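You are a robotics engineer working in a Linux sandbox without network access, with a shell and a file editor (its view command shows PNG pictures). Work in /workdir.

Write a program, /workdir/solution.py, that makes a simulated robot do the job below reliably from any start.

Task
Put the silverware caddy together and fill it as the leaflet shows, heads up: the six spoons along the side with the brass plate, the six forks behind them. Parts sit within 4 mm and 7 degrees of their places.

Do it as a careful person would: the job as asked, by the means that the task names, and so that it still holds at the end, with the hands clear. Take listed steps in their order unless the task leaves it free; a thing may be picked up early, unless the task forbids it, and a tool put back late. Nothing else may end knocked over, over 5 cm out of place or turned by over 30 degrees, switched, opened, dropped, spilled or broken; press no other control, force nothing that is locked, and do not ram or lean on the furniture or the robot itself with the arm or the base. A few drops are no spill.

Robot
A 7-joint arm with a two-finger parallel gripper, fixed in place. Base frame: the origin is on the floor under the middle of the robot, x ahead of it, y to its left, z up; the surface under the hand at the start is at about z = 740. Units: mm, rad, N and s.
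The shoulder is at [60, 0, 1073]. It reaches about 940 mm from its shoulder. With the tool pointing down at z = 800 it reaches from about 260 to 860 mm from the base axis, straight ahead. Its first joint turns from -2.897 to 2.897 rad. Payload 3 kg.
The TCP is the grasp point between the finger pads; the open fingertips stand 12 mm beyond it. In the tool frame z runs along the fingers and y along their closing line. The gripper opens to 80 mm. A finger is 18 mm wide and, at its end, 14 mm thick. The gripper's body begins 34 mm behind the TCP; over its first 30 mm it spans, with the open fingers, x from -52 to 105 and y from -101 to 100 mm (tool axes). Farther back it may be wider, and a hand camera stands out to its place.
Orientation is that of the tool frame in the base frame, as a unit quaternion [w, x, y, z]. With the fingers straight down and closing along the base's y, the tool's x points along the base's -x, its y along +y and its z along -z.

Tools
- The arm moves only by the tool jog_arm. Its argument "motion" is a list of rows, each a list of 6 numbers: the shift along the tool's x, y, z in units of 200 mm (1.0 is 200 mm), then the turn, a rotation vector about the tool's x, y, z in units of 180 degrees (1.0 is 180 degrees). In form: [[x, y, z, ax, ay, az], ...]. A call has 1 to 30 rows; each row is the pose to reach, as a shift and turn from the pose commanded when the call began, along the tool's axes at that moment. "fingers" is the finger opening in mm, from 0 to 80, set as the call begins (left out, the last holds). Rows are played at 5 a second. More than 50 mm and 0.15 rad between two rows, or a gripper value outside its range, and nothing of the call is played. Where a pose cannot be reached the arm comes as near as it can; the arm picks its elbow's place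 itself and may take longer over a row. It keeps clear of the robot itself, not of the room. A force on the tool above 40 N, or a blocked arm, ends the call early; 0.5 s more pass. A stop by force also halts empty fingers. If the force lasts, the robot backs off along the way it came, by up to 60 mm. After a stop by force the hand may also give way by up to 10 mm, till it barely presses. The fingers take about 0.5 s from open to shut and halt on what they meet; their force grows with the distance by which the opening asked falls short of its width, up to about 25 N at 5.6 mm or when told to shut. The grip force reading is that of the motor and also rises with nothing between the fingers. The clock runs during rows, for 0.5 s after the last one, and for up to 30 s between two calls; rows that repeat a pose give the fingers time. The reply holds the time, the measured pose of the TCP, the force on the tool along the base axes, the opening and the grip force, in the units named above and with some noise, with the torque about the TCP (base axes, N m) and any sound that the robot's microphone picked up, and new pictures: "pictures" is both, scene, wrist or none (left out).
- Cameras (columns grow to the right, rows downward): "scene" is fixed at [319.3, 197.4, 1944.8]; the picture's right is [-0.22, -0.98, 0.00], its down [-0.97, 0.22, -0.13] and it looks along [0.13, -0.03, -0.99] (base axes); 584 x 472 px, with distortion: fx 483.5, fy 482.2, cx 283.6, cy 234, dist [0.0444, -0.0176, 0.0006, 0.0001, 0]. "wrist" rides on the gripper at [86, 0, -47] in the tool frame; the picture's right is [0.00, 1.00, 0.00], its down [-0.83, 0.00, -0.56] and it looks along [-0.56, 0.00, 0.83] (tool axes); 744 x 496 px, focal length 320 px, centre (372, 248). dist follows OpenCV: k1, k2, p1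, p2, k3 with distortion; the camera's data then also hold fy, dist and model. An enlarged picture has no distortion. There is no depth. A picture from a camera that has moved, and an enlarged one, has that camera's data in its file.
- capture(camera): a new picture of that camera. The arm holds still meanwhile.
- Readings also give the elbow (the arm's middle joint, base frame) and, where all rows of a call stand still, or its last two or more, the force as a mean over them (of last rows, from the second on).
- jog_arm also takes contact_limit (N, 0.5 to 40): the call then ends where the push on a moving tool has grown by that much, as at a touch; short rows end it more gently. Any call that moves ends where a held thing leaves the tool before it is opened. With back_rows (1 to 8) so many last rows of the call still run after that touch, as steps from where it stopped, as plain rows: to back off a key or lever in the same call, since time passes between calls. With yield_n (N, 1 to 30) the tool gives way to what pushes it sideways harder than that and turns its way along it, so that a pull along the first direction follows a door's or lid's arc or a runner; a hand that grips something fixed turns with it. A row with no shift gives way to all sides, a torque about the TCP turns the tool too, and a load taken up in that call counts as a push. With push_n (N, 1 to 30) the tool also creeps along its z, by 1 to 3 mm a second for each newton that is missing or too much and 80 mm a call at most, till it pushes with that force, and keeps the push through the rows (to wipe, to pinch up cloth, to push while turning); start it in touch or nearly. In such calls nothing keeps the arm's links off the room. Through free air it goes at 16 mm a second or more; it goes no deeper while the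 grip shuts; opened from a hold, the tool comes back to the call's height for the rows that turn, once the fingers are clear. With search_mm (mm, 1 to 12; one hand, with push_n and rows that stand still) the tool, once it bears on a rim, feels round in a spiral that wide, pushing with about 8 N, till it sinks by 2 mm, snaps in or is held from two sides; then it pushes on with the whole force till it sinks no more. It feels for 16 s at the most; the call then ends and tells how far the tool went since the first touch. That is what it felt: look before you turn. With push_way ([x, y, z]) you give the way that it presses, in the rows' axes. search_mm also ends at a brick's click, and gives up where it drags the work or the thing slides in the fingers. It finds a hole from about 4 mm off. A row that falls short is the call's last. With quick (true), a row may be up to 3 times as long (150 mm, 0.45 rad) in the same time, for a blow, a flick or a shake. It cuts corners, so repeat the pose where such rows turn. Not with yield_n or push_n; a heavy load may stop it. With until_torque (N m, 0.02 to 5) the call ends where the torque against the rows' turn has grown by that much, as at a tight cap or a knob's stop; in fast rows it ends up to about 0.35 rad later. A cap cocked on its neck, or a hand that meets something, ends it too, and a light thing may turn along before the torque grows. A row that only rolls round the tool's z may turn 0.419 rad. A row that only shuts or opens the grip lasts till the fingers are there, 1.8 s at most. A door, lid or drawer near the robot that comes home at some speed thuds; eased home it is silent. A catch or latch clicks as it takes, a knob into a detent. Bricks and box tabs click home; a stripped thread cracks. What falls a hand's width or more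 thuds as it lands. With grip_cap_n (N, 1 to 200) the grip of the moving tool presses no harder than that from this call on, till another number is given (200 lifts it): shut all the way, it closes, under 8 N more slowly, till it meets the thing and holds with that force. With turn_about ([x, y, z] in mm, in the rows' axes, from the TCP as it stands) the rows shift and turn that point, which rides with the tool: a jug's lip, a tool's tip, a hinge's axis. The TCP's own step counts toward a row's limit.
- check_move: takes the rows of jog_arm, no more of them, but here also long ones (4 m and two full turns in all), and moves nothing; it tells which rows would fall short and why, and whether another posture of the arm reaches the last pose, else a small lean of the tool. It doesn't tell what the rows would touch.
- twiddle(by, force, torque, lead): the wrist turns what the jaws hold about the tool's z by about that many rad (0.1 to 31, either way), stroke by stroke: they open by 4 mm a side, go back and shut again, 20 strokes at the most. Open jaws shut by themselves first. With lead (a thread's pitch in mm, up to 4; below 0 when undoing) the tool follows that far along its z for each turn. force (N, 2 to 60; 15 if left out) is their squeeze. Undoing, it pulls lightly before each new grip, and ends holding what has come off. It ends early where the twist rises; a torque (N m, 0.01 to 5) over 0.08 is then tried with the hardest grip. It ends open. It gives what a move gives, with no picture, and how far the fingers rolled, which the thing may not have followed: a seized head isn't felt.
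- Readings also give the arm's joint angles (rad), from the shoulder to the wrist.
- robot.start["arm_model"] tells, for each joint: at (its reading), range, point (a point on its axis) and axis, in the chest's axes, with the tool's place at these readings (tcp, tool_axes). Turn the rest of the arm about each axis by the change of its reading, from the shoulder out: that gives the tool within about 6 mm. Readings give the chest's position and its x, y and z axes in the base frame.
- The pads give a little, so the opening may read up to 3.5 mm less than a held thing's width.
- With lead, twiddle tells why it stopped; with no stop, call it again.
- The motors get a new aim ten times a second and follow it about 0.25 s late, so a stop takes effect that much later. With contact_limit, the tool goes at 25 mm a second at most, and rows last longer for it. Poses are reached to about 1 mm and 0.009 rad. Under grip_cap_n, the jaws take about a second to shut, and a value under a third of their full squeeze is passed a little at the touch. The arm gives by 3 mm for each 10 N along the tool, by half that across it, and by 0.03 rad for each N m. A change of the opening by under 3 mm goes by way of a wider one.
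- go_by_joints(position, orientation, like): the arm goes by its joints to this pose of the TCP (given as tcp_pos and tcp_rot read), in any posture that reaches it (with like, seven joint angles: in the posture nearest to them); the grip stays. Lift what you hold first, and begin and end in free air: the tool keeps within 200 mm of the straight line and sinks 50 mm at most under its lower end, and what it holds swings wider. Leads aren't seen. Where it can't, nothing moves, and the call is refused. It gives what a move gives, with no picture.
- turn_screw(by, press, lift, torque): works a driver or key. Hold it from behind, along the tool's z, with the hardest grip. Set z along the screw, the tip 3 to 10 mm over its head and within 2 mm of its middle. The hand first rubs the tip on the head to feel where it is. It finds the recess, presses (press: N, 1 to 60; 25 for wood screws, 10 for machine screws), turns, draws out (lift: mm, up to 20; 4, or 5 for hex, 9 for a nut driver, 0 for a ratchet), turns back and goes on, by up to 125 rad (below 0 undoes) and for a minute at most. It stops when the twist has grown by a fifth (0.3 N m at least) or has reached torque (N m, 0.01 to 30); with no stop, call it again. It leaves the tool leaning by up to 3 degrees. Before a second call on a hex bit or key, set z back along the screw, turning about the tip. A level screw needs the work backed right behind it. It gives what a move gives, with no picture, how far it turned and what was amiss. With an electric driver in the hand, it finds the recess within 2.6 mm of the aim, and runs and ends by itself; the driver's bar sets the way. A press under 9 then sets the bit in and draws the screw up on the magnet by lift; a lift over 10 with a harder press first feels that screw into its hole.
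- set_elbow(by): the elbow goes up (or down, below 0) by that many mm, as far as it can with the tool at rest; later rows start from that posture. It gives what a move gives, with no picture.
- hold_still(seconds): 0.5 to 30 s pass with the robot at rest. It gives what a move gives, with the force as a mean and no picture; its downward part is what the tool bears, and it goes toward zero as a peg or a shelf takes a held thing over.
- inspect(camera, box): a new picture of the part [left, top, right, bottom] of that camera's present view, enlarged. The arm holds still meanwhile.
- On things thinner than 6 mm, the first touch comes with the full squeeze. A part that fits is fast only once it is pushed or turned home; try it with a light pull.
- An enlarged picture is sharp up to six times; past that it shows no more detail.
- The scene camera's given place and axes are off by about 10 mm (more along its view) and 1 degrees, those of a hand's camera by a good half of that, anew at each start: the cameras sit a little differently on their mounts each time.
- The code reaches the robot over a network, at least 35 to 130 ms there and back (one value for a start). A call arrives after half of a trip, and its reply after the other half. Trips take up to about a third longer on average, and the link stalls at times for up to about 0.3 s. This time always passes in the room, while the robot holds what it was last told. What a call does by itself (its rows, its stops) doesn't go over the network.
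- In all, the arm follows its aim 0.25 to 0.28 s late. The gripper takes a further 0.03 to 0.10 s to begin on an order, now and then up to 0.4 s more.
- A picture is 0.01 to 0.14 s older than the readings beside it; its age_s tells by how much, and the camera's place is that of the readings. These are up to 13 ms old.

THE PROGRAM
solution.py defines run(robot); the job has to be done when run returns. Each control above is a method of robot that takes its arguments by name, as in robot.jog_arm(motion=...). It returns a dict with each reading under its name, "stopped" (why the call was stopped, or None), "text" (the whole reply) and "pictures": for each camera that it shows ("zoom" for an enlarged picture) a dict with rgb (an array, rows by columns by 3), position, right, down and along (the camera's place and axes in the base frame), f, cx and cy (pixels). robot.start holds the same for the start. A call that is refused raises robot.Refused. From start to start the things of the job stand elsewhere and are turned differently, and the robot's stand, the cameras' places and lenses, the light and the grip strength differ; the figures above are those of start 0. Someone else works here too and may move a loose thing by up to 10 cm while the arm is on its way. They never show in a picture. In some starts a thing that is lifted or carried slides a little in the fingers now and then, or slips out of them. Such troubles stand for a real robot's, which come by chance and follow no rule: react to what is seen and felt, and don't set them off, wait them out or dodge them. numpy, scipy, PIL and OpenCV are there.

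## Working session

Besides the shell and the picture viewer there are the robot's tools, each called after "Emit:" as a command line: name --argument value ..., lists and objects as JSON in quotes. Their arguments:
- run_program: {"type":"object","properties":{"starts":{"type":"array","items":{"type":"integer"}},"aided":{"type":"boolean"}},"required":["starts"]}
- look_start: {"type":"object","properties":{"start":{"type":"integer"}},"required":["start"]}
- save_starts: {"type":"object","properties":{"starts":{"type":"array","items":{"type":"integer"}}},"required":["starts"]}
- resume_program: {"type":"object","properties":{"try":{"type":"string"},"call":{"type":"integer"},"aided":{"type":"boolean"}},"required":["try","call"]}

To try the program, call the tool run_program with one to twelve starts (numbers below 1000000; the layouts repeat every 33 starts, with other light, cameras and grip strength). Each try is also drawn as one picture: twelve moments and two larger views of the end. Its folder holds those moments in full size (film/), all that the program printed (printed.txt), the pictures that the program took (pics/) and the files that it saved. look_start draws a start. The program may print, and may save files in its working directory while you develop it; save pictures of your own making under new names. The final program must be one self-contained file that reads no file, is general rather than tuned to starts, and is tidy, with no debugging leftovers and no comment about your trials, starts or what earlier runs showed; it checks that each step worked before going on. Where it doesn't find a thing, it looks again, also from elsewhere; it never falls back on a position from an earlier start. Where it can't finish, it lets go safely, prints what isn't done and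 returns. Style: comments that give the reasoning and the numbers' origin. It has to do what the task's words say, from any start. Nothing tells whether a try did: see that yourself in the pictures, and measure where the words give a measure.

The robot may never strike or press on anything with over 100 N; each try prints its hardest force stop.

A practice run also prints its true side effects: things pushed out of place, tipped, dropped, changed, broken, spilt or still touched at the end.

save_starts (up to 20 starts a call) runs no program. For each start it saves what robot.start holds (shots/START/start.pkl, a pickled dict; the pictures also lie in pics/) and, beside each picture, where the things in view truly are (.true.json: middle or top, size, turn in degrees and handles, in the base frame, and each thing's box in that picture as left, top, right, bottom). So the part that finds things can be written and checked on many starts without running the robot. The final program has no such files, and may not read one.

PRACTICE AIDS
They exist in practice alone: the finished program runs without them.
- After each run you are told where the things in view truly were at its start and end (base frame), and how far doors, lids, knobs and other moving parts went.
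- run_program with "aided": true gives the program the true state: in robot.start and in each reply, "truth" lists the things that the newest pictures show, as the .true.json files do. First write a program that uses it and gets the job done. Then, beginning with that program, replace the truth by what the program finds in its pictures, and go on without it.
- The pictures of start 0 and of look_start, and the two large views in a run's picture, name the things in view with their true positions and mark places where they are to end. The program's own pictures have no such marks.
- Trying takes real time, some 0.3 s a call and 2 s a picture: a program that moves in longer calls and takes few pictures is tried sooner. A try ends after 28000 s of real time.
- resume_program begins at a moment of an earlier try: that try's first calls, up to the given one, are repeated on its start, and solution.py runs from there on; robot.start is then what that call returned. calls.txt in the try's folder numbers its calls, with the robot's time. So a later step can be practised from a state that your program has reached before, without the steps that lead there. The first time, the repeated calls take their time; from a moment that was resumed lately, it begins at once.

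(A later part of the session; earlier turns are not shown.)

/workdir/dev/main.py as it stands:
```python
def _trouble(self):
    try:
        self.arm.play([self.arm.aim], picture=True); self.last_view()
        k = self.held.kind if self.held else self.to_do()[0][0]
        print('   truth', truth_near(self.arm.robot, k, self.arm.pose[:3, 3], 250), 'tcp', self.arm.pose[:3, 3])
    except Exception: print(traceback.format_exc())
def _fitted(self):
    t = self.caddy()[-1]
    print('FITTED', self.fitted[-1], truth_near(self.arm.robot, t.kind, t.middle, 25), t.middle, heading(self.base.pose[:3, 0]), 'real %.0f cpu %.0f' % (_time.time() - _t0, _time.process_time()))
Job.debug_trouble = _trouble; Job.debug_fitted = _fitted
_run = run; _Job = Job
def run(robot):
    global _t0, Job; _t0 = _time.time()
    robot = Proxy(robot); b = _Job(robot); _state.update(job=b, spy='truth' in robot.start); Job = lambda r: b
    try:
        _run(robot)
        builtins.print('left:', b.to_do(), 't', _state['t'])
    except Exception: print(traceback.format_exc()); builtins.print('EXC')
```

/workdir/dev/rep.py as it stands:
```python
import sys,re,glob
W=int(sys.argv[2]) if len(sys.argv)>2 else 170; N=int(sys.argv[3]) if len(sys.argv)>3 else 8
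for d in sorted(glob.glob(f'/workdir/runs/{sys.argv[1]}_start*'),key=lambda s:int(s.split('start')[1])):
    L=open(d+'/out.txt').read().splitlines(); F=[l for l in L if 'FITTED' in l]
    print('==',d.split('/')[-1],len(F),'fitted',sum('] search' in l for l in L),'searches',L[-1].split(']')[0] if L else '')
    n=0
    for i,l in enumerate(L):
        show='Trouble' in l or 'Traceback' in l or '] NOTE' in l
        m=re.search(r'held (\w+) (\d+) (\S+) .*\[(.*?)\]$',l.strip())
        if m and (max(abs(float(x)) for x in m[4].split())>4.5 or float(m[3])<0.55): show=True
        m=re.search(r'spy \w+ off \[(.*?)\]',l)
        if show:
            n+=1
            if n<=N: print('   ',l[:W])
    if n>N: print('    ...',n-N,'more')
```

```bash
cd /workdir; ls; wc -l src/*; cat dev/build.sh; python3 dev/rep.py 025 2>&1 | head -80
```

```text
dev
pics
runs
shots
solution.py
src
src_021
src_023
start0
  298 src/a_kit.py
  436 src/b_see.py
  204 src/c_arm.py
  299 src/d_job.py
  161 src/e_hands.py
  336 src/f_job.py
 1734 total
#!/bin/bash
# dev/build.sh [experiment.py]  : dev build;  dev/build.sh final : the clean program
cd /workdir
if [ "$1" = final ]; then cat src/*.py | grep -v '#DBG' > solution.py
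else cat src/*.py dev/wrap.py ${1:-dev/main.py} > solution.py; fi
python3 -m py_compile solution.py && wc -l solution.py; rm -rf __pycache__
== 025_start67 16 fitted 10 searches [522 1731s
    [44 135s] Trouble: the rail has been moved.
== 025_start68 16 fitted 6 searches [543 1610s
== 025_start71 16 fitted 0 searches [488 1456s
    [429 1263s] held spoon 7 0.6 [-0.82 -0.58  6.96] [-1.67  4.57  0.18] [ 1.36 -0.04 13.76]
== 025_start73 16 fitted 2 searches [491 1525s
    [386 1188s] held spoon 7 0.7 [ 0.87 -0.38  4.28] [-0.31  0.78  0.15] [ 1.2  -0.48  5.47]
== 025_start74 16 fitted 6 searches [501 1554s
== 025_start75 16 fitted 2 searches [485 1479s
== 025_start76 16 fitted 1 searches [505 1513s
== 025_start110 16 fitted 0 searches [514 1656s
    [166 524s] held fork 2 0.71 [ 1.61  0.07 -2.18] [-1.79 -0.63  0.25] [-0.05  5.13 -1.22]
    [185 592s] held fork 2 0.81 [-1.62  0.09  2.26] [ 0.07  3.16 -0.08] [-0.17  0.18  7.04]
    [255 815s] held spoon 2 0.71 [-1.5   0.05  2.9 ] [-0.24  1.45 -0.09] [-0.87  0.29  5.1 ]
    [290 932s] held spoon 7 0.69 [-0.62  0.08  3.34] [-0.05  1.35 -0.16] [-0.03  0.34  5.38]
```

```bash
cd /workdir; cat src/a_kit.py
```

```text
"""Build the silverware caddy and fill it, in the order of the leaflet.

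The hand camera is first calibrated on the caddy's base. Then the two ends go
into the slots, the two rails onto the pegs, the forks into the row away from
the brass plate and the spoons into the row beside it. A piece of cutlery lies
flat but has to go in upright, so it is pinched lightly by the edges of its
head and raised with its handle's end resting on the table: it swings down
between the fingers and can be lowered into its hole from above.

Every part is looked for afresh before it is gripped, measured in the hand
before it is fitted, and looked at in its place afterwards.

Lengths are in mm. Poses are 4 x 4 matrices in the robot's base frame.
"""

import itertools

import cv2
import numpy as np
from scipy.ndimage import map_coordinates
from scipy.spatial import ConvexHull
from scipy.spatial.transform import Rotation

UP = np.array([0.0, 0.0, 1.0])


class Trouble(Exception):
    """A step did not go as planned; the message says what was seen or felt."""


# ---------------------------------------------------------------- poses

def shift(x=0.0, y=0.0, z=0.0):
    pose = np.eye(4)
    pose[:3, 3] = x, y, z
    return pose


def turn(x=0.0, y=0.0, z=0.0):
    """Rotation by a rotation vector in degrees."""
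    pose = np.eye(4)
    pose[:3, :3] = Rotation.from_rotvec([x, y, z], degrees=True).as_matrix()
    return pose


def twist(six):
    """Pose from a shift in mm and a rotation vector in degrees."""
    return shift(*six[:3]) @ turn(*six[3:])


def inverse(pose):
    return np.linalg.inv(pose)


def carry(pose, points):
    """Points given in the frame of the pose, in the outer frame."""
    return np.asarray(points, float) @ pose[:3, :3].T + pose[:3, 3]


def rotation_vector(pose):
    return Rotation.from_matrix(pose[:3, :3]).as_rotvec(degrees=True)


def norm(vectors):
    return np.linalg.norm(vectors, axis=-1)


def wrap(angle, period=360.0):
    return (angle + period / 2) % period - period / 2


def heading(vector):
    return np.degrees(np.arctan2(vector[1], vector[0]))


def direction(angle):
    return turn(z=angle)[:3, 0]


def angle_between(a, b):
    return np.degrees(np.arctan2(norm(np.cross(a, b)), np.dot(a, b)))


def placed_at(pose, point):
    """The same orientation at another point."""
    return shift(*(point - pose[:3, 3])) @ pose


# ---------------------------------------------------------------- the kit
# All sizes were measured on the parts in enlarged, rectified pictures.

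# Weights on red, green and blue that make a surface stand out from its
# surroundings. They are used on differences across an edge, so that neither
# the brightness nor the colour cast of a camera matters.
RED = np.array([1.0, -1.0, 0.0])
CRIMSON = np.array([1.0, -1.5, 0.5])    # red paint, but not orange wood
GREEN = np.array([-1.0, 1.0, 0.0])
WOOD = np.array([1.0, 0.0, -1.0])
DARK = np.array([-1.0, -1.0, -1.0]) / 3
PINE = np.array([GREEN, DARK / 3])      # either will do: at a glancing angle the green paint is just dark


class Solid:
    """A convex lump of a part: its faces, and points along its edges."""

    def __init__(self, corners, colour=None, spacing=3.0):
        corners = np.array(corners, float)
        hull = ConvexHull(corners)
        self.colour = colour
        self.corners = corners[hull.vertices]
        self.faces = np.unique(hull.equations.round(4), axis=0)
        rows = []
        for face, neighbours in enumerate(hull.neighbors):
            for k, other in enumerate(neighbours):
                first, second = hull.equations[[face, other], :3]
                if other < face or first @ second > 0.9999:
                    continue
                a, b = corners[np.delete(hull.simplices[face], k)]
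                count = int(np.ceil(norm(b - a) / spacing))
                for part in (np.arange(count) + 0.5) / count:
                    rows.append([a + part * (b - a), (b - a) / norm(b - a), first, second])
        self.points, self.tangents, self.first, self.second = np.array(rows).transpose(1, 0, 2)

    def entry(self, eye, points, margin=0.0):
        """Where rays from the eye enter the solid: 1 at their point, inf for a miss."""
        room = margin - (self.faces[:, :3] @ eye + self.faces[:, 3])
        rate = (points - eye) @ self.faces[:, :3].T
        crossing = room / np.where(abs(rate) < 1e-9, 1e-9, rate)
        enter = np.where(rate < 0, crossing, 0.0).max(1)
        leave = np.where(rate < 0, np.inf, crossing).min(1)
        return np.where(enter < leave, enter, np.inf)


class Shape:
    """A part: convex solids, and the rims of the holes in its top face."""

    def __init__(self, solids, rims=()):
        self.solids = solids
        self.corners = np.vstack([solid.corners for solid in solids])
        self.points = np.vstack([self.corners] + [solid.points for solid in solids])
        self.low, self.high = self.corners.min(0), self.corners.max(0)
        self.middle = (self.low + self.high) / 2
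        self.box = Solid(list(itertools.product(*zip(self.low, self.high))), spacing=500)
        self.rims = np.vstack(rims) if rims else np.zeros((0, 2, 3))


def block(xs, ys, zs, colour=None):
    return Solid(list(itertools.product(xs, ys, zs)), colour)


def lathe(profile, colour=None, x=0.0, sides=20):
    """A round solid along z, from pairs of radius and height."""
    ring = [direction(angle) for angle in np.arange(sides) * 360 / sides]
    return Solid([r * way + [x, 0, z] for r, z in profile for way in ring], colour)


def plate(outline, faces, colour=None):
    """A flat solid, from pairs of half width and height, between two values of y."""
    return Solid([(side * x, y, z) for x, z in outline for side in (-1, 1) for y in faces], colour)


def strip(profile):
    """Sheet steel 1.8 mm thick, from triples of half width, y and height."""
    return Solid([(side * x, y + face, z) for x, y, z in profile for side in (-1, 1) for face in (-0.9, 0.9)])


def round_rim(x, y, z, radius):
    angles = np.arange(20) * 18
    return np.array([[radius * direction(a) + [x, y, z], direction(a + 90)] for a in angles])


def slot_rim(x):
    long = [[[x + side * 6.5, y, 0], [0, 1, 0]] for side in (-1, 1) for y in range(-15, 16, 3)]
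    short = [[[x + dx, side * 18.5, 0], [1, 0, 0]] for side in (-1, 1) for dx in (-3, 0, 3)]
    return np.array(long + short, float)


HOLES_X = (-110.0, -66.0, -22.0, 22.0, 66.0, 110.0)   # along the base, 44 apart
ROW_Y = {"spoon": -34.0, "fork": 34.0}                # the brass plate is on the side of -y
SLOT_X = 147.0
BASE_HEIGHT = 26.0
SOCKET_DEPTH = 12.0
TENON = 15.0
SHOULDER_HEIGHT = 52.0      # the rails rest on the ends this far over the base
PEG_TOP = 69.0
RAIL_THICKNESS = 12.0
HOLDER_HEIGHT = 21.0
HANDLE_RADIUS = 7.5
HANDLE_LENGTH = 94.0
CUTLERY = ("fork", "spoon")

# Each part's kind, x and y on the base, in the order of the leaflet.
PLACES = ([("end", x, 0.0) for x in (-SLOT_X, SLOT_X)] + [("rail", 0.0, ROW_Y[kind]) for kind in CUTLERY]
          + [(kind, x, ROW_Y[kind]) for kind in CUTLERY for x in HOLES_X])
HOLES = PLACES[4:]

# Origin in the middle of the top face.
BASE = Shape([block((-165, 165), (-62, 62), (-BASE_HEIGHT, 0), DARK)],
             [round_rim(x, y, 0, 9.25) for x in HOLES_X for y in ROW_Y.values()]
             + [slot_rim(-SLOT_X), slot_rim(SLOT_X)])

# Origin in the middle of the body's underside, x along its width.
END = Shape([plate([(55.7, 0), (55.7, 12), (48.5, SHOULDER_HEIGHT)], (-6, 6), PINE),
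             plate([(17.3, SHOULDER_HEIGHT), (7.7, 73.5)], (-6, 6), PINE),
             plate([(13.8, 73.5), (5, 94.5)], (-6, 6), PINE),
             plate([(9.5, 94.5), (0.2, 119)], (-6, 6), PINE),
             block((-18, 18), (-6, 6), (-TENON, 0))]
            + [lathe([(4, SHOULDER_HEIGHT), (4, PEG_TOP)], x=y, sides=10) for y in ROW_Y.values()])

# The wooden block that an end stands in at first, in the frame of that end.
HOLDER = Shape([block((-40, 40), (-31, 31), (-HOLDER_HEIGHT, 0))])

# Origin in the middle of the underside, x along its length.
RAIL = Shape([block((-160, 160), (-15, 15), (0, RAIL_THICKNESS), WOOD)],
             [round_rim(x, 0, RAIL_THICKNESS, 9.25) for x in HOLES_X]
             + [round_rim(x, 0, RAIL_THICKNESS, 5) for x in (-SLOT_X, SLOT_X)])

# Origin at the handle's end, z toward the head, the hollow side toward -y.
HANDLE = lathe([(4.5, 0), (6.8, 1.2), (7.4, 3.5), (7.4, HANDLE_LENGTH)], RED)
STEM = [HANDLE, lathe([(7.5, HANDLE_LENGTH), (7.5, 101.3), (6.1, 105.1), (3.9, 107.8)]),
        strip([(2.9, -0.6, 108), (2.9, -0.8, 133)])]
FORK = Shape(STEM + [strip([(4.1, -0.7, 132.5), (9, 0.7, 140.2), (11.7, 1.5, 146), (11.7, 1.7, 154.5)]),
                     strip([(11.7, 1.7, 154.5), (11.4, 0.5, 167)]),
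                     strip([(11.4, 0.5, 167), (11.1, -1.9, 178), (10.6, -5, 190)])])
SPOON = Shape(STEM + [Solid([(17.5 * size * x, y, 156.7 + 28.1 * size * z)
                             for size, y in ((1, -3.7), (1, -0.9), (0.7, 2), (0.35, 4.1))
                             for x, z, _ in map(direction, np.arange(7.5, 360, 15))])])

# A piece on a table at z = 0, hollow side up, its head toward x.
LYING = shift(z=HANDLE_RADIUS) @ turn(z=-90) @ turn(x=-90)

SHAPES = {"base": BASE, "end": END, "holder": HOLDER, "rail": RAIL, "fork": FORK, "spoon": SPOON,
          "handle": Shape(STEM[:2]), "fork head": Shape(FORK.solids[2:]), "spoon head": Shape(SPOON.solids[2:])}


def seat_of(place):
    """The pose, in the base's frame, of the part that belongs in a place."""
    kind, x, y = place
    if kind == "end":
        return shift(x, y) @ turn(z=90)
    return shift(x, y, SHOULDER_HEIGHT if kind == "rail" else -SOCKET_DEPTH)


class Thing:
    """A part, where it is believed to be, and from what distance it was measured (inf: only glimpsed)."""

    def __init__(self, kind, pose):
        self.kind, self.pose, self.distance = kind, pose, np.inf

    @property
    def shape(self):
        return SHAPES[self.kind]

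    @property
    def middle(self):
        return carry(self.pose, self.shape.middle)

    @property
    def points(self):
        return carry(self.pose, self.shape.points)

    def overlaps(self, other):
        """Whether the two can only be one and the same thing, seen twice."""
        if self.kind in CUTLERY and other.kind in CUTLERY:
            apart = carry(inverse(self.pose), carry(other.pose, [0, 0, HANDLE_LENGTH / 2]))
            return norm(apart[:2]) < 12 and abs(apart[2] - HANDLE_LENGTH / 2) < 80
        apart = abs(carry(inverse(self.pose), other.middle) - self.shape.middle)
        return self.kind == other.kind and apart[0] < 0.7 * self.shape.high[0] * 2 and norm(apart[1:]) < 25


FINGERTIP = 12.0        # beyond the TCP


def hand_boxes(opening):
    """The hand as boxes in the tool frame, each as its lowest and highest corner.

    Fingertips, body width and camera reach are the robot's data. The fingers
    thicken from 14 to 27 mm toward the body, which is 64 mm deep but for a
    narrow middle; both were read from pictures of the hand.
    """
    boxes = [[(-33, -101, -100), (33, 101, -34)],
             [(-52, -20, -100), (105, 20, -34)],
             [(-75, -75, -200), (75, 75, -100)]]
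    inner = opening / 2
    for half, thick, top, tip in ((9, 14, -7, 12), (10, 20, -15, -7), (11, 27, -34, -15)):
        boxes += [[(-half, inner, top), (half, inner + thick, tip)],
                  [(-half, -inner - thick, top), (half, -inner, tip)]]
    return np.array(boxes, float)


def gap(boxes, pose, points):
    """Least distance of the points from boxes that ride on the pose; below 0 inside."""
    local = carry(inverse(pose), points)
    local = local[norm(local) < 330]
    if not len(local):
        return np.inf
    outside = np.maximum(boxes[:, None, 0] - local, local - boxes[:, None, 1])
    return float((norm(np.maximum(outside, 0)) + np.minimum(outside.max(2), 0)).min())
```

```bash
cd /workdir; cat src/b_see.py
```

```text
# ---------------------------------------------------------------- seeing

# The hand camera in the tool frame as the robot's data give it. It really sits
# up to a centimetre and a degree from there, which calibrate() measures.
NOMINAL_MOUNT = shift(86, 0, -47) @ turn(y=-34.1) @ turn(z=90)

# Added to colour values before a logarithm, so that the grain of nearly black
# pixels does not pass for colour.
BLACK_LEVEL = 12.0


class View:
    """One picture, with the pose that the tool and the fingers had in it."""

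    def __init__(self, picture, tool, opening, mount, table):
        self.rgb = np.asarray(picture["rgb"], np.float32)
        self.size = np.array(self.rgb.shape[1::-1])
        self.focal = picture["f"]
        # The given centre counts from the picture's corner, arrays from the first pixel's middle.
        self.centre = np.array([picture["cx"], picture["cy"]]) - 0.5
        self.tool, self.mount, self.table = tool, mount, table
        outline = (0, 13), (15, 13), (28, -20), (28, -40), (0, -40)
        self.fingers = Shape([Solid([(x, way * (opening / 2 + y), z) for x in (-11, 11) for y, z in outline], spacing=50)
                              for way in (-1, 1)])

    @property
    def camera(self):
        return self.tool @ self.mount

    def project(self, points):
        local = carry(inverse(self.camera), points)
        return local[..., :2] / np.maximum(local[..., 2:], 1e-3) * self.focal + self.centre

    def onto(self, pixels, height):
        """The points at that height which these pixels show."""
        flat = (np.asarray(pixels, float) - self.centre) / self.focal
        rays = np.concatenate([flat, np.ones_like(flat[..., :1])], -1) @ self.camera[:3, :3].T
        eye = self.camera[:3, 3]
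        return eye + rays * (height - eye[2]) / np.minimum(rays[..., 2:], -1e-3)

    def shows(self, points, others=(), border=3):
        """Which points are in the picture, and behind neither a finger nor one of the others."""
        pixels = self.project(points)
        shown = ((pixels > border) & (pixels < self.size - 1 - border)).all(-1)
        eye = self.camera[:3, 3]
        for pose, shape in [(self.tool, self.fingers)] + [(other.pose, other.shape) for other in others]:
            back = inverse(pose)
            if shape.box.entry(carry(back, eye), carry(back, points[shown]), 1.5).min(initial=1) <= 0.97:
                for solid in shape.solids:
                    shown[shown] = solid.entry(carry(back, eye), carry(back, points[shown]), 1.5) > 0.97
        return shown

    def distance(self, thing, others=()):
        """How far off a thing is, as the plain camera would have to be; inf if part of it is hidden."""
        if self.shows(thing.points, others).mean() < 0.9:
            return np.inf
        return norm(thing.middle - self.camera[:3, 3]) * 320 / self.focal

    def colours(self, pixels):
        where = np.moveaxis(pixels[..., ::-1], -1, 0)
        return np.stack([map_coordinates(self.rgb[..., c], where, order=1, mode="nearest")
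                         for c in range(3)], -1)

    def tint(self, colour):
        """For each pixel, how much it has of that colour."""
        return np.log(cv2.GaussianBlur(self.rgb, (0, 0), 0.8) + BLACK_LEVEL) @ colour.astype(np.float32)

    def table_tint(self, colour):
        """The tint of the table, which is the bluest large surface in this brown room."""
        coarse = self.rgb[::8, ::8].reshape(-1, 3)
        bright = coarse[coarse[:, 2] >= np.percentile(coarse[:, 2], 80)]
        return np.log(np.median(bright, 0) + BLACK_LEVEL) @ colour


def find_edges(view, pixels, normals, colour, reach):
    """Search along the normals for the step from a colour to its surroundings.

    Without a colour any step will do. Gives its offset in pixels and its
    contrast, as a logarithmic ratio; 0 where there is no step.
    """
    steps = np.arange(-reach - 2, reach + 2.1, 0.5)
    line = pixels[:, None] + normals[:, None] * steps[:, None]
    along = normals[:, None, ::-1] * [1, -1]
    profile = sum(view.colours(line + k * along) for k in (-1, 0, 1)) / 3
    logs = np.log(profile + BLACK_LEVEL)
    slope = norm(profile[:, 1:-5] + profile[:, 2:-4] - profile[:, 4:-2] - profile[:, 5:-1])
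    contrast = logs[:, :-6] - logs[:, 6:]
    likeness = 1.0
    if colour is None:
        contrast = norm(contrast) / np.sqrt(3)
    else:
        contrast = (contrast @ np.atleast_2d(colour).T).max(-1, initial=0)
        # A neighbour's edge may be the stronger one, but it has another hue on its inner side.
        hue = logs[:, :-6] @ WOOD
        likeness = 1 / (1 + ((hue - np.median(hue[:, 0])) / 0.25) ** 2)
    # The contrast helps to choose the edge, but it peaks on the dark side of
    # it; the slope of the plain values places it without that bias.
    chosen = (slope * np.minimum(contrast, 1.0) * likeness).argmax(1)
    near = abs(np.arange(slope.shape[1]) - chosen[:, None]) <= 2
    best = np.clip((slope * near).argmax(1), 1, slope.shape[1] - 2)
    rows = np.arange(len(pixels))
    before, peak, after = (slope[rows, best + k] for k in (-1, 0, 1))
    between = np.clip((before - after) / np.minimum(before - 2 * peak + after, -1e-6), -1, 1) / 4
    return steps[3:-3][best] + between, contrast[rows, best] * (peak >= np.maximum(before, after))


def contour(view, solid, pose):
    """Points and tangents, in the base frame, of a solid's outline in this view."""
    sight = carry(inverse(pose), view.camera[:3, 3]) - solid.points
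    on_outline = (sight * solid.first).sum(1) * (sight * solid.second).sum(1) < 0
    return carry(pose, solid.points[on_outline]), solid.tangents[on_outline] @ pose[:3, :3].T


def edge_normals(view, points, tangents):
    """Pixels of points on an edge, and the edge's normal in the picture there."""
    pixels = view.project(points)
    along = view.project(points + 0.1 * tangents) - pixels
    return pixels, along[:, ::-1] * [1, -1] / np.maximum(norm(along), 1e-9)[:, None]


def measure_edges(view, thing, others, reach, close=False):
    """Compare the edges that a thing should show with the picture.

    For each point of its coloured outline and of its rims: the point, how its
    pixel moves along the edge's normal per mm, the offset in pixels of the
    edge that was found, and whether one was found at all. From close by, paint
    pales toward its outline but steel is clear, so any step on any lump counts.
    """
    back, eye = inverse(thing.pose), view.camera[:3, 3]
    coloured = [solid for solid in thing.shape.solids if close or solid.colour is not None]
    groups = []
    for solid in coloured:
        points, tangents = contour(view, solid, thing.pose)
        keep = view.shows(points, others)
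        for other in thing.shape.solids:
            # A lump of the same colour spoils the outline even from behind.
            if other is not solid:
                alike = other.colour is solid.colour
                entry = other.entry(carry(back, eye), carry(back, points), -0.5 if not alike else 0.3 if close else 1.0)
                keep &= entry > (1e9 if alike else 0.97)
        groups.append((points[keep], tangents[keep], solid))
    # Rims repeat, so they may only take part once the outline has the thing nearly in place.
    if len(thing.shape.rims) and reach <= 4 and carry(back, eye)[2] > thing.shape.high[2]:
        points = carry(thing.pose, thing.shape.rims[:, 0])
        keep = view.shows(points, others)
        groups.append((points[keep], thing.shape.rims[keep, 1] @ thing.pose[:3, :3].T, None))

    found = [(np.zeros((0, 3)), np.zeros((0, 3)), np.zeros(0), np.zeros(0, bool))]
    for points, tangents, solid in groups:
        if not len(points):
            continue
        pixels, normals = edge_normals(view, points, tangents)
        if solid is None:
            offsets, contrast = find_edges(view, pixels, normals, None, min(reach, 2.5))
        else:
            inward = carry(thing.pose, solid.corners.mean(0)) - points
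            inward -= tangents * (inward * tangents).sum(1)[:, None]
            normals *= -np.sign(((view.project(points + 0.01 * inward) - pixels) * normals).sum(1))[:, None]
            offsets, contrast = find_edges(view, pixels, normals, None if close else solid.colour, reach)
        rate = np.stack([((view.project(points + 0.01 * axis) - pixels) * normals).sum(1)
                         for axis in np.eye(3)], 1) / 0.01
        # 0.1 is a step of a tenth in brightness or colour, well over the grain.
        found.append((points, rate, offsets, contrast > 0.1))
    return [np.concatenate(column) for column in zip(*found)]


# How far a fit may move a thing: mm along and degrees about the axes of a frame.
FLAT = (30, 30, 0, 0, 0, 15)
FREE = (15, 15, 15, 8, 8, 8)


def fit(views, thing, freedom=FLAT, frame=None, others=(), reaches=(10, 6, 3, 2), mount_freedom=None, close=False):
    """Move a thing until its edges lie on those in the pictures.

    Gives the share of its visible edges that then match, and their number.
    The thing turns about its middle unless a frame is given. With
    mount_freedom the camera's place on the hand is fitted along with it.
    """
    frame = shift(*thing.middle) if frame is None else frame
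    spread = np.concatenate([freedom, np.zeros(6) if mount_freedom is None else mount_freedom]).astype(float)
    free = spread > 0
    moved = np.zeros(12)
    others = [other for other in others if other is not thing and norm(other.middle - thing.middle) < 400]
    for reach in reaches:
        rows, offsets = [], []
        for view in views:
            points, rate, offset, found = measure_edges(view, thing, others, reach, close)
            parts = []
            for sign, axes in ((1, frame), (-1, view.camera)):
                local, push = carry(inverse(axes), points[found]), sign * rate[found] @ axes[:3, :3]
                parts += [push, np.radians(np.cross(local, push))]
            rows.append(np.hstack(parts)[:, free])
            offsets.append(offset[found])
        rows, offsets = np.vstack(rows), np.concatenate(offsets)
        step = np.zeros(12)
        # Least squares with Cauchy weights that narrow, so that edges of other things drop out.
        for scale in np.geomspace(reach, max(reach / 5, 0.4), 8):
            weight = 1 / (1 + ((offsets - rows @ step[free]) / scale) ** 2)
            normal = rows.T @ (rows * weight[:, None]) + np.diag(spread[free] ** -2)
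            step[free] = np.linalg.solve(normal, rows.T @ (offsets * weight) - moved[free] / spread[free] ** 2)
        moved += step
        thing.pose = frame @ twist(step[:6]) @ inverse(frame) @ thing.pose
        for view in views:
            view.mount = view.mount @ twist(step[6:])
    return agreement(views, thing, others, close)


def agreement(views, thing, others=(), close=False):
    """Share of a thing's visible edge points with an edge within 1.5 pixels, and their number."""
    hits = []
    for view in views:
        _, _, offsets, found = measure_edges(view, thing, others, 2.5, close)
        hits.append(found & (abs(offsets) < 1.5))
    hits = np.concatenate(hits)
    return (hits.mean() if len(hits) else 0.0), len(hits)


def find_bars(view, colour, height, length, width, least):
    """Places and headings of flat bars of a colour, clearest first.

    The picture is laid out on the level of the bars. A bar has to stand out
    from a strip on each of its four sides by the given least contrast, which
    keeps shadows, the floor and the table's edge from passing for one.
    """
    cell = width / 7 if width < 50 else 5.0
    count = int(900 / cell)
    origin = view.onto(view.centre - [0, 70], height)
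    axis = (np.arange(count) - count / 2) * cell
    grid = origin + np.stack(np.broadcast_arrays(axis[None], axis[:, None], 0), -1)
    pixels = view.project(grid).astype(np.float32)
    flat = cv2.remap(view.tint(colour), pixels[..., 0], pixels[..., 1], cv2.INTER_LINEAR)
    known = view.shows(grid.reshape(-1, 3)).reshape(count, count).astype(np.float32)
    long, wide, strip = round(length / cell) | 1, round(width / cell) | 1, 3

    def mean(values, weights, size):
        share = cv2.blur(weights, size)
        return np.where(share > 0.3, cv2.blur(values, size) / np.maximum(share, 0.3), np.nan)

    def step(strips, extent, way, axis):
        inner, outer = (np.roll(strips, way * ((extent + k * strip) // 2), axis) for k in (-1, 1))
        return inner - outer

    best = np.zeros((count, count), np.float32)
    best_heading = np.zeros_like(best)
    for angle in np.arange(0, 180, min(4, 45 * width / length)):
        matrix = cv2.getRotationMatrix2D((count / 2, count / 2), angle, 1)
        layers = [cv2.warpAffine(image, matrix, (count, count)) for image in (flat * known, known)]
        lengthwise, crosswise = mean(*layers, (long, strip)), mean(*layers, (strip, wide))
        sides = np.minimum(*(step(lengthwise, wide, way, 0) for way in (-1, 1)))
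        # A tip that is out of sight counts for the least contrast.
        tips = sum(np.nan_to_num(step(crosswise, long, way, 1), nan=least) for way in (-1, 1))
        score = np.nan_to_num((2 * sides + tips) / 4 * (sides > least / 2))
        score = cv2.warpAffine(score, matrix, (count, count), flags=cv2.WARP_INVERSE_MAP | cv2.INTER_LINEAR)
        best_heading[score > best] = angle
        best = np.maximum(best, score)

    bars = []
    while best.max() > least and len(bars) < 14:
        cell_at = np.unravel_index(best.argmax(), best.shape)
        pose = shift(*grid[cell_at]) @ turn(z=best_heading[cell_at])
        bars.append(pose)
        local = abs(carry(inverse(pose), grid))
        best[(local[..., 0] < length) & (local[..., 1] < width * 0.9)] = 0
    return bars


def best_fit(views, kind, poses, freedom=FLAT, others=(), reaches=(8, 5, 3, 2), enough=0.85):
    """Fit a part from each first guess in turn; the best result and its agreement."""
    best, best_share = None, -1.0
    for pose in poses:
        thing = Thing(kind, pose)
        share, count = fit(views, thing, freedom, others=others, reaches=reaches)
        share *= count >= 25
        if share > best_share:
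            best, best_share = thing, share
        if share >= enough:
            break
    return best, best_share


def distinct(scored):
    """From pairs of agreement and thing, the things, best first and none twice."""
    things = []
    for _, thing in sorted(scored, key=lambda pair: -pair[0]):
        if not any(thing.overlaps(other) for other in things):
            things.append(thing)
    return things


def find_long_part(view, kind, others=(), doubt=0):
    """Bases or rails lying at a height known to within the doubt, best match first.

    The long sides of a bar are easy to match, but its short ones are easily
    taken for a neighbour's. So it is slid along its length until the holes
    match too.
    """
    shape = SHAPES[kind]
    length, width, height = shape.high - shape.low
    colour = shape.solids[0].colour
    found = []
    for bar in find_bars(view, colour, view.table + height, length, width, 0.25)[:3]:
        guesses = []
        for rise in np.arange(-doubt, doubt + 1, 6):
            thing = Thing(kind, bar @ shift(z=rise - shape.high[2]))
            fit([view], thing, (0, 30, 0, 0, 0, 15), thing.pose, others, reaches=(12, 6))
            guesses += [thing.pose @ shift(x) for x in np.arange(-36, 37, 3)]
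        guesses.sort(key=lambda pose: -agreement([view], Thing(kind, pose), others)[0])
        freedom = (5, 5, 8, 1, 1, 2) if doubt else FLAT
        thing, share = best_fit([view], kind, guesses[:3], freedom, others, reaches=(4, 3, 2))
        if share > 0.7:
            thing.distance = view.distance(thing, others)
            found.append((share, thing))
            if kind == "base":
                break
    return distinct(found)


def find_ends(view, others=()):
    """Ends that stand in a holder or lie on the table.

    From straight above an end is a thin strip that gives its place only roughly.
    """
    green = (view.tint(GREEN) > view.table_tint(GREEN) + 0.13).astype(np.uint8)
    green = cv2.morphologyEx(green, cv2.MORPH_OPEN, np.ones((3, 3)))
    for other in others:
        if other.kind == "end":
            green[cv2.dilate(silhouette(view, other.pose), np.ones((7, 7))) > 0] = 0
    # Seen from above, the pegs cut the strip in three.
    count, labels, stats, centres = cv2.connectedComponentsWithStats(
        cv2.morphologyEx(green, cv2.MORPH_CLOSE, np.ones((11, 11))))
    centroid = np.array([0, 0, 36.0])       # of the end's green face
    found = []
    for blob in np.flatnonzero(stats[:, cv2.CC_STAT_AREA] > 300)[1:]:
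        mask = labels == blob

        def overlap(pose):
            drawn = silhouette(view, pose) > 0
            return np.count_nonzero(mask & drawn) / np.count_nonzero(mask | drawn)

        standing = shift(*view.onto(centres[blob], view.table + HOLDER_HEIGHT + centroid[2]))
        lying = shift(*view.onto(centres[blob], view.table + 6))
        guesses = ([standing @ turn(z=a) @ shift(*-centroid) for a in range(0, 180, 10)]
                   + [lying @ turn(z=a) @ turn(x=90) @ shift(*-centroid) for a in range(0, 360, 15)])
        guesses.sort(key=overlap, reverse=True)
        if overlap(guesses[0]) < 0.35:
            continue
        thing, share = best_fit([view], "end", guesses[:5], others=others, reaches=(14, 10, 6, 4, 3, 2), enough=0.8)
        thing.scores = np.array([share, overlap(guesses[0]), overlap(thing.pose)])  #DBG
        if share > 0.7 and overlap(thing.pose) > 0.6:
            thing.distance = view.distance(thing, others)
        else:
            thing.pose = guesses[0]
        found.append((share, thing))
    return distinct(found)


def silhouette(view, pose):
    """The pixels that the green body of an end at this pose covers."""
    drawn = np.zeros(view.rgb.shape[:2], np.uint8)
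    for solid in END.solids:
        if solid.colour is not None:
            pixels = np.clip(view.project(carry(pose, solid.corners)), -5000, 5000)
            cv2.fillConvexPoly(drawn, cv2.convexHull(pixels.round().astype(np.int32)), 1)
    return drawn


def lying_pose(point, angle):
    """Cutlery lying hollow side up, with its handle's end at the point and its head toward the angle."""
    return shift(*point) @ turn(z=angle - 90) @ turn(x=-90)


def find_cutlery(view, others=()):
    """Forks and spoons lying on the table."""
    found = []
    for bar in find_bars(view, RED, view.table + HANDLE_RADIUS, HANDLE_LENGTH, 2 * HANDLE_RADIUS, 0.35):
        way = heading(bar[:3, 0])
        thing = Thing("fork", lying_pose(carry(bar, [-HANDLE_LENGTH / 2, 0, 0]), way))
        share, count = fit([view], thing, frame=shift(*bar[:3, 3]), others=others, reaches=(6, 4, 3, 2))
        if share < 0.7 or count < 60:
            continue
        # A handle looks alike from both ends; the steel tells where the head is, and of what kind.
        about = shift(*carry(thing.pose, [0, 0, HANDLE_LENGTH / 2]))
        poses = thing.pose, about @ turn(z=180) @ inverse(about) @ thing.pose
        thing = max((Thing(kind, pose) for kind in CUTLERY for pose in poses),
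                    key=lambda piece: steel_edges(view, piece, others))
        thing.distance = view.distance(thing, others)
        found.append(thing)
    return found


def steel_edges(view, piece, others):
    """How clearly the picture shows the sides of this piece's ferrule, neck and head, each from 0 to 1, summed.

    The head counts only up to its widest part, since tines blur into the table.
    """
    points, tangents = map(np.vstack, zip(*(contour(view, solid, piece.pose) for solid in piece.shape.solids[1:])))
    keep = view.shows(points, others) & (abs(tangents @ piece.pose[:3, 2]) > 0.6)
    offsets, contrast = find_edges(view, *edge_normals(view, points, tangents), None, 2.5)
    clear, along = np.minimum(contrast / 0.3, 1) * (abs(offsets) < 1.8), carry(inverse(piece.pose), points)[:, 2]
    stretches = [keep & (low < along) & (along < high) for low, high in ((94, 108), (108, 129), (133, 160))]
    # A hidden stretch counts for something between bare table and steel.
    return sum(clear[stretch].mean() if stretch.sum() > 3 else 0.25 for stretch in stretches)


def shows_handle(view, seat, others):
    """Whether a handle sticks out of the rail over this seat; None if the picture cannot tell."""
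    sight = carry(inverse(seat), view.camera[:3, 3]) - [0, 0, 86]
    points = carry(seat, [HANDLE_RADIUS * direction(heading(sight)) + z * UP for z in range(80, 92, 2)])
    others = [other for other in others if norm(other.pose[:3, 3] - seat[:3, 3]) > 5]
    # From nearly straight above, the ferrule covers the paint.
    if angle_between(sight, UP) < 25 or not view.shows(points, others).all():
        return None
    # The paint gives 0.45 to 1, wood and slate at most 0.15.
    return bool(np.median(np.log(view.colours(view.project(points)) + BLACK_LEVEL) @ CRIMSON) > 0.3)


def identify(views, piece, others):
    """The true kind of a piece that stands in the caddy, and how far it is turned from the pose given."""
    # It may lean by 3 degrees about the point midway between socket and rail.
    pivot, handle = piece.pose @ shift(z=45), Thing("handle", piece.pose)
    fit(views, handle, (1.5, 1.5, 0, 2, 2, 0), pivot, others, (6, 4, 3, 2), close=True)

    def likelihood(option):
        guess = Thing(option[0], handle.pose @ turn(z=option[1]))
        fit(views, guess, (0.3, 0.3, 0, 0.7, 0.7, 5), pivot, others, (4, 3, 2), close=True)
        share, _ = agreement(views, Thing(guess.kind + " head", guess.pose), others, close=True)
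        scores[option] = round(float(share), 2)  #DBG
        # A wrong head matches some 0.3 worse; a near tie goes to what was expected.
        return share + 0.1 * (option == (piece.kind, 0))

    scores = {}  #DBG
    best = max(itertools.product(CUTLERY, range(-180, 180, 20)), key=likelihood)
    print("identify", piece.kind, best, scores[piece.kind, 0], sorted([(s, o) for o, s in scores.items() if o[0] != best[0] or abs(wrap(o[1] - best[1])) > 30])[-1], scores[best])  #DBG
    return best
```

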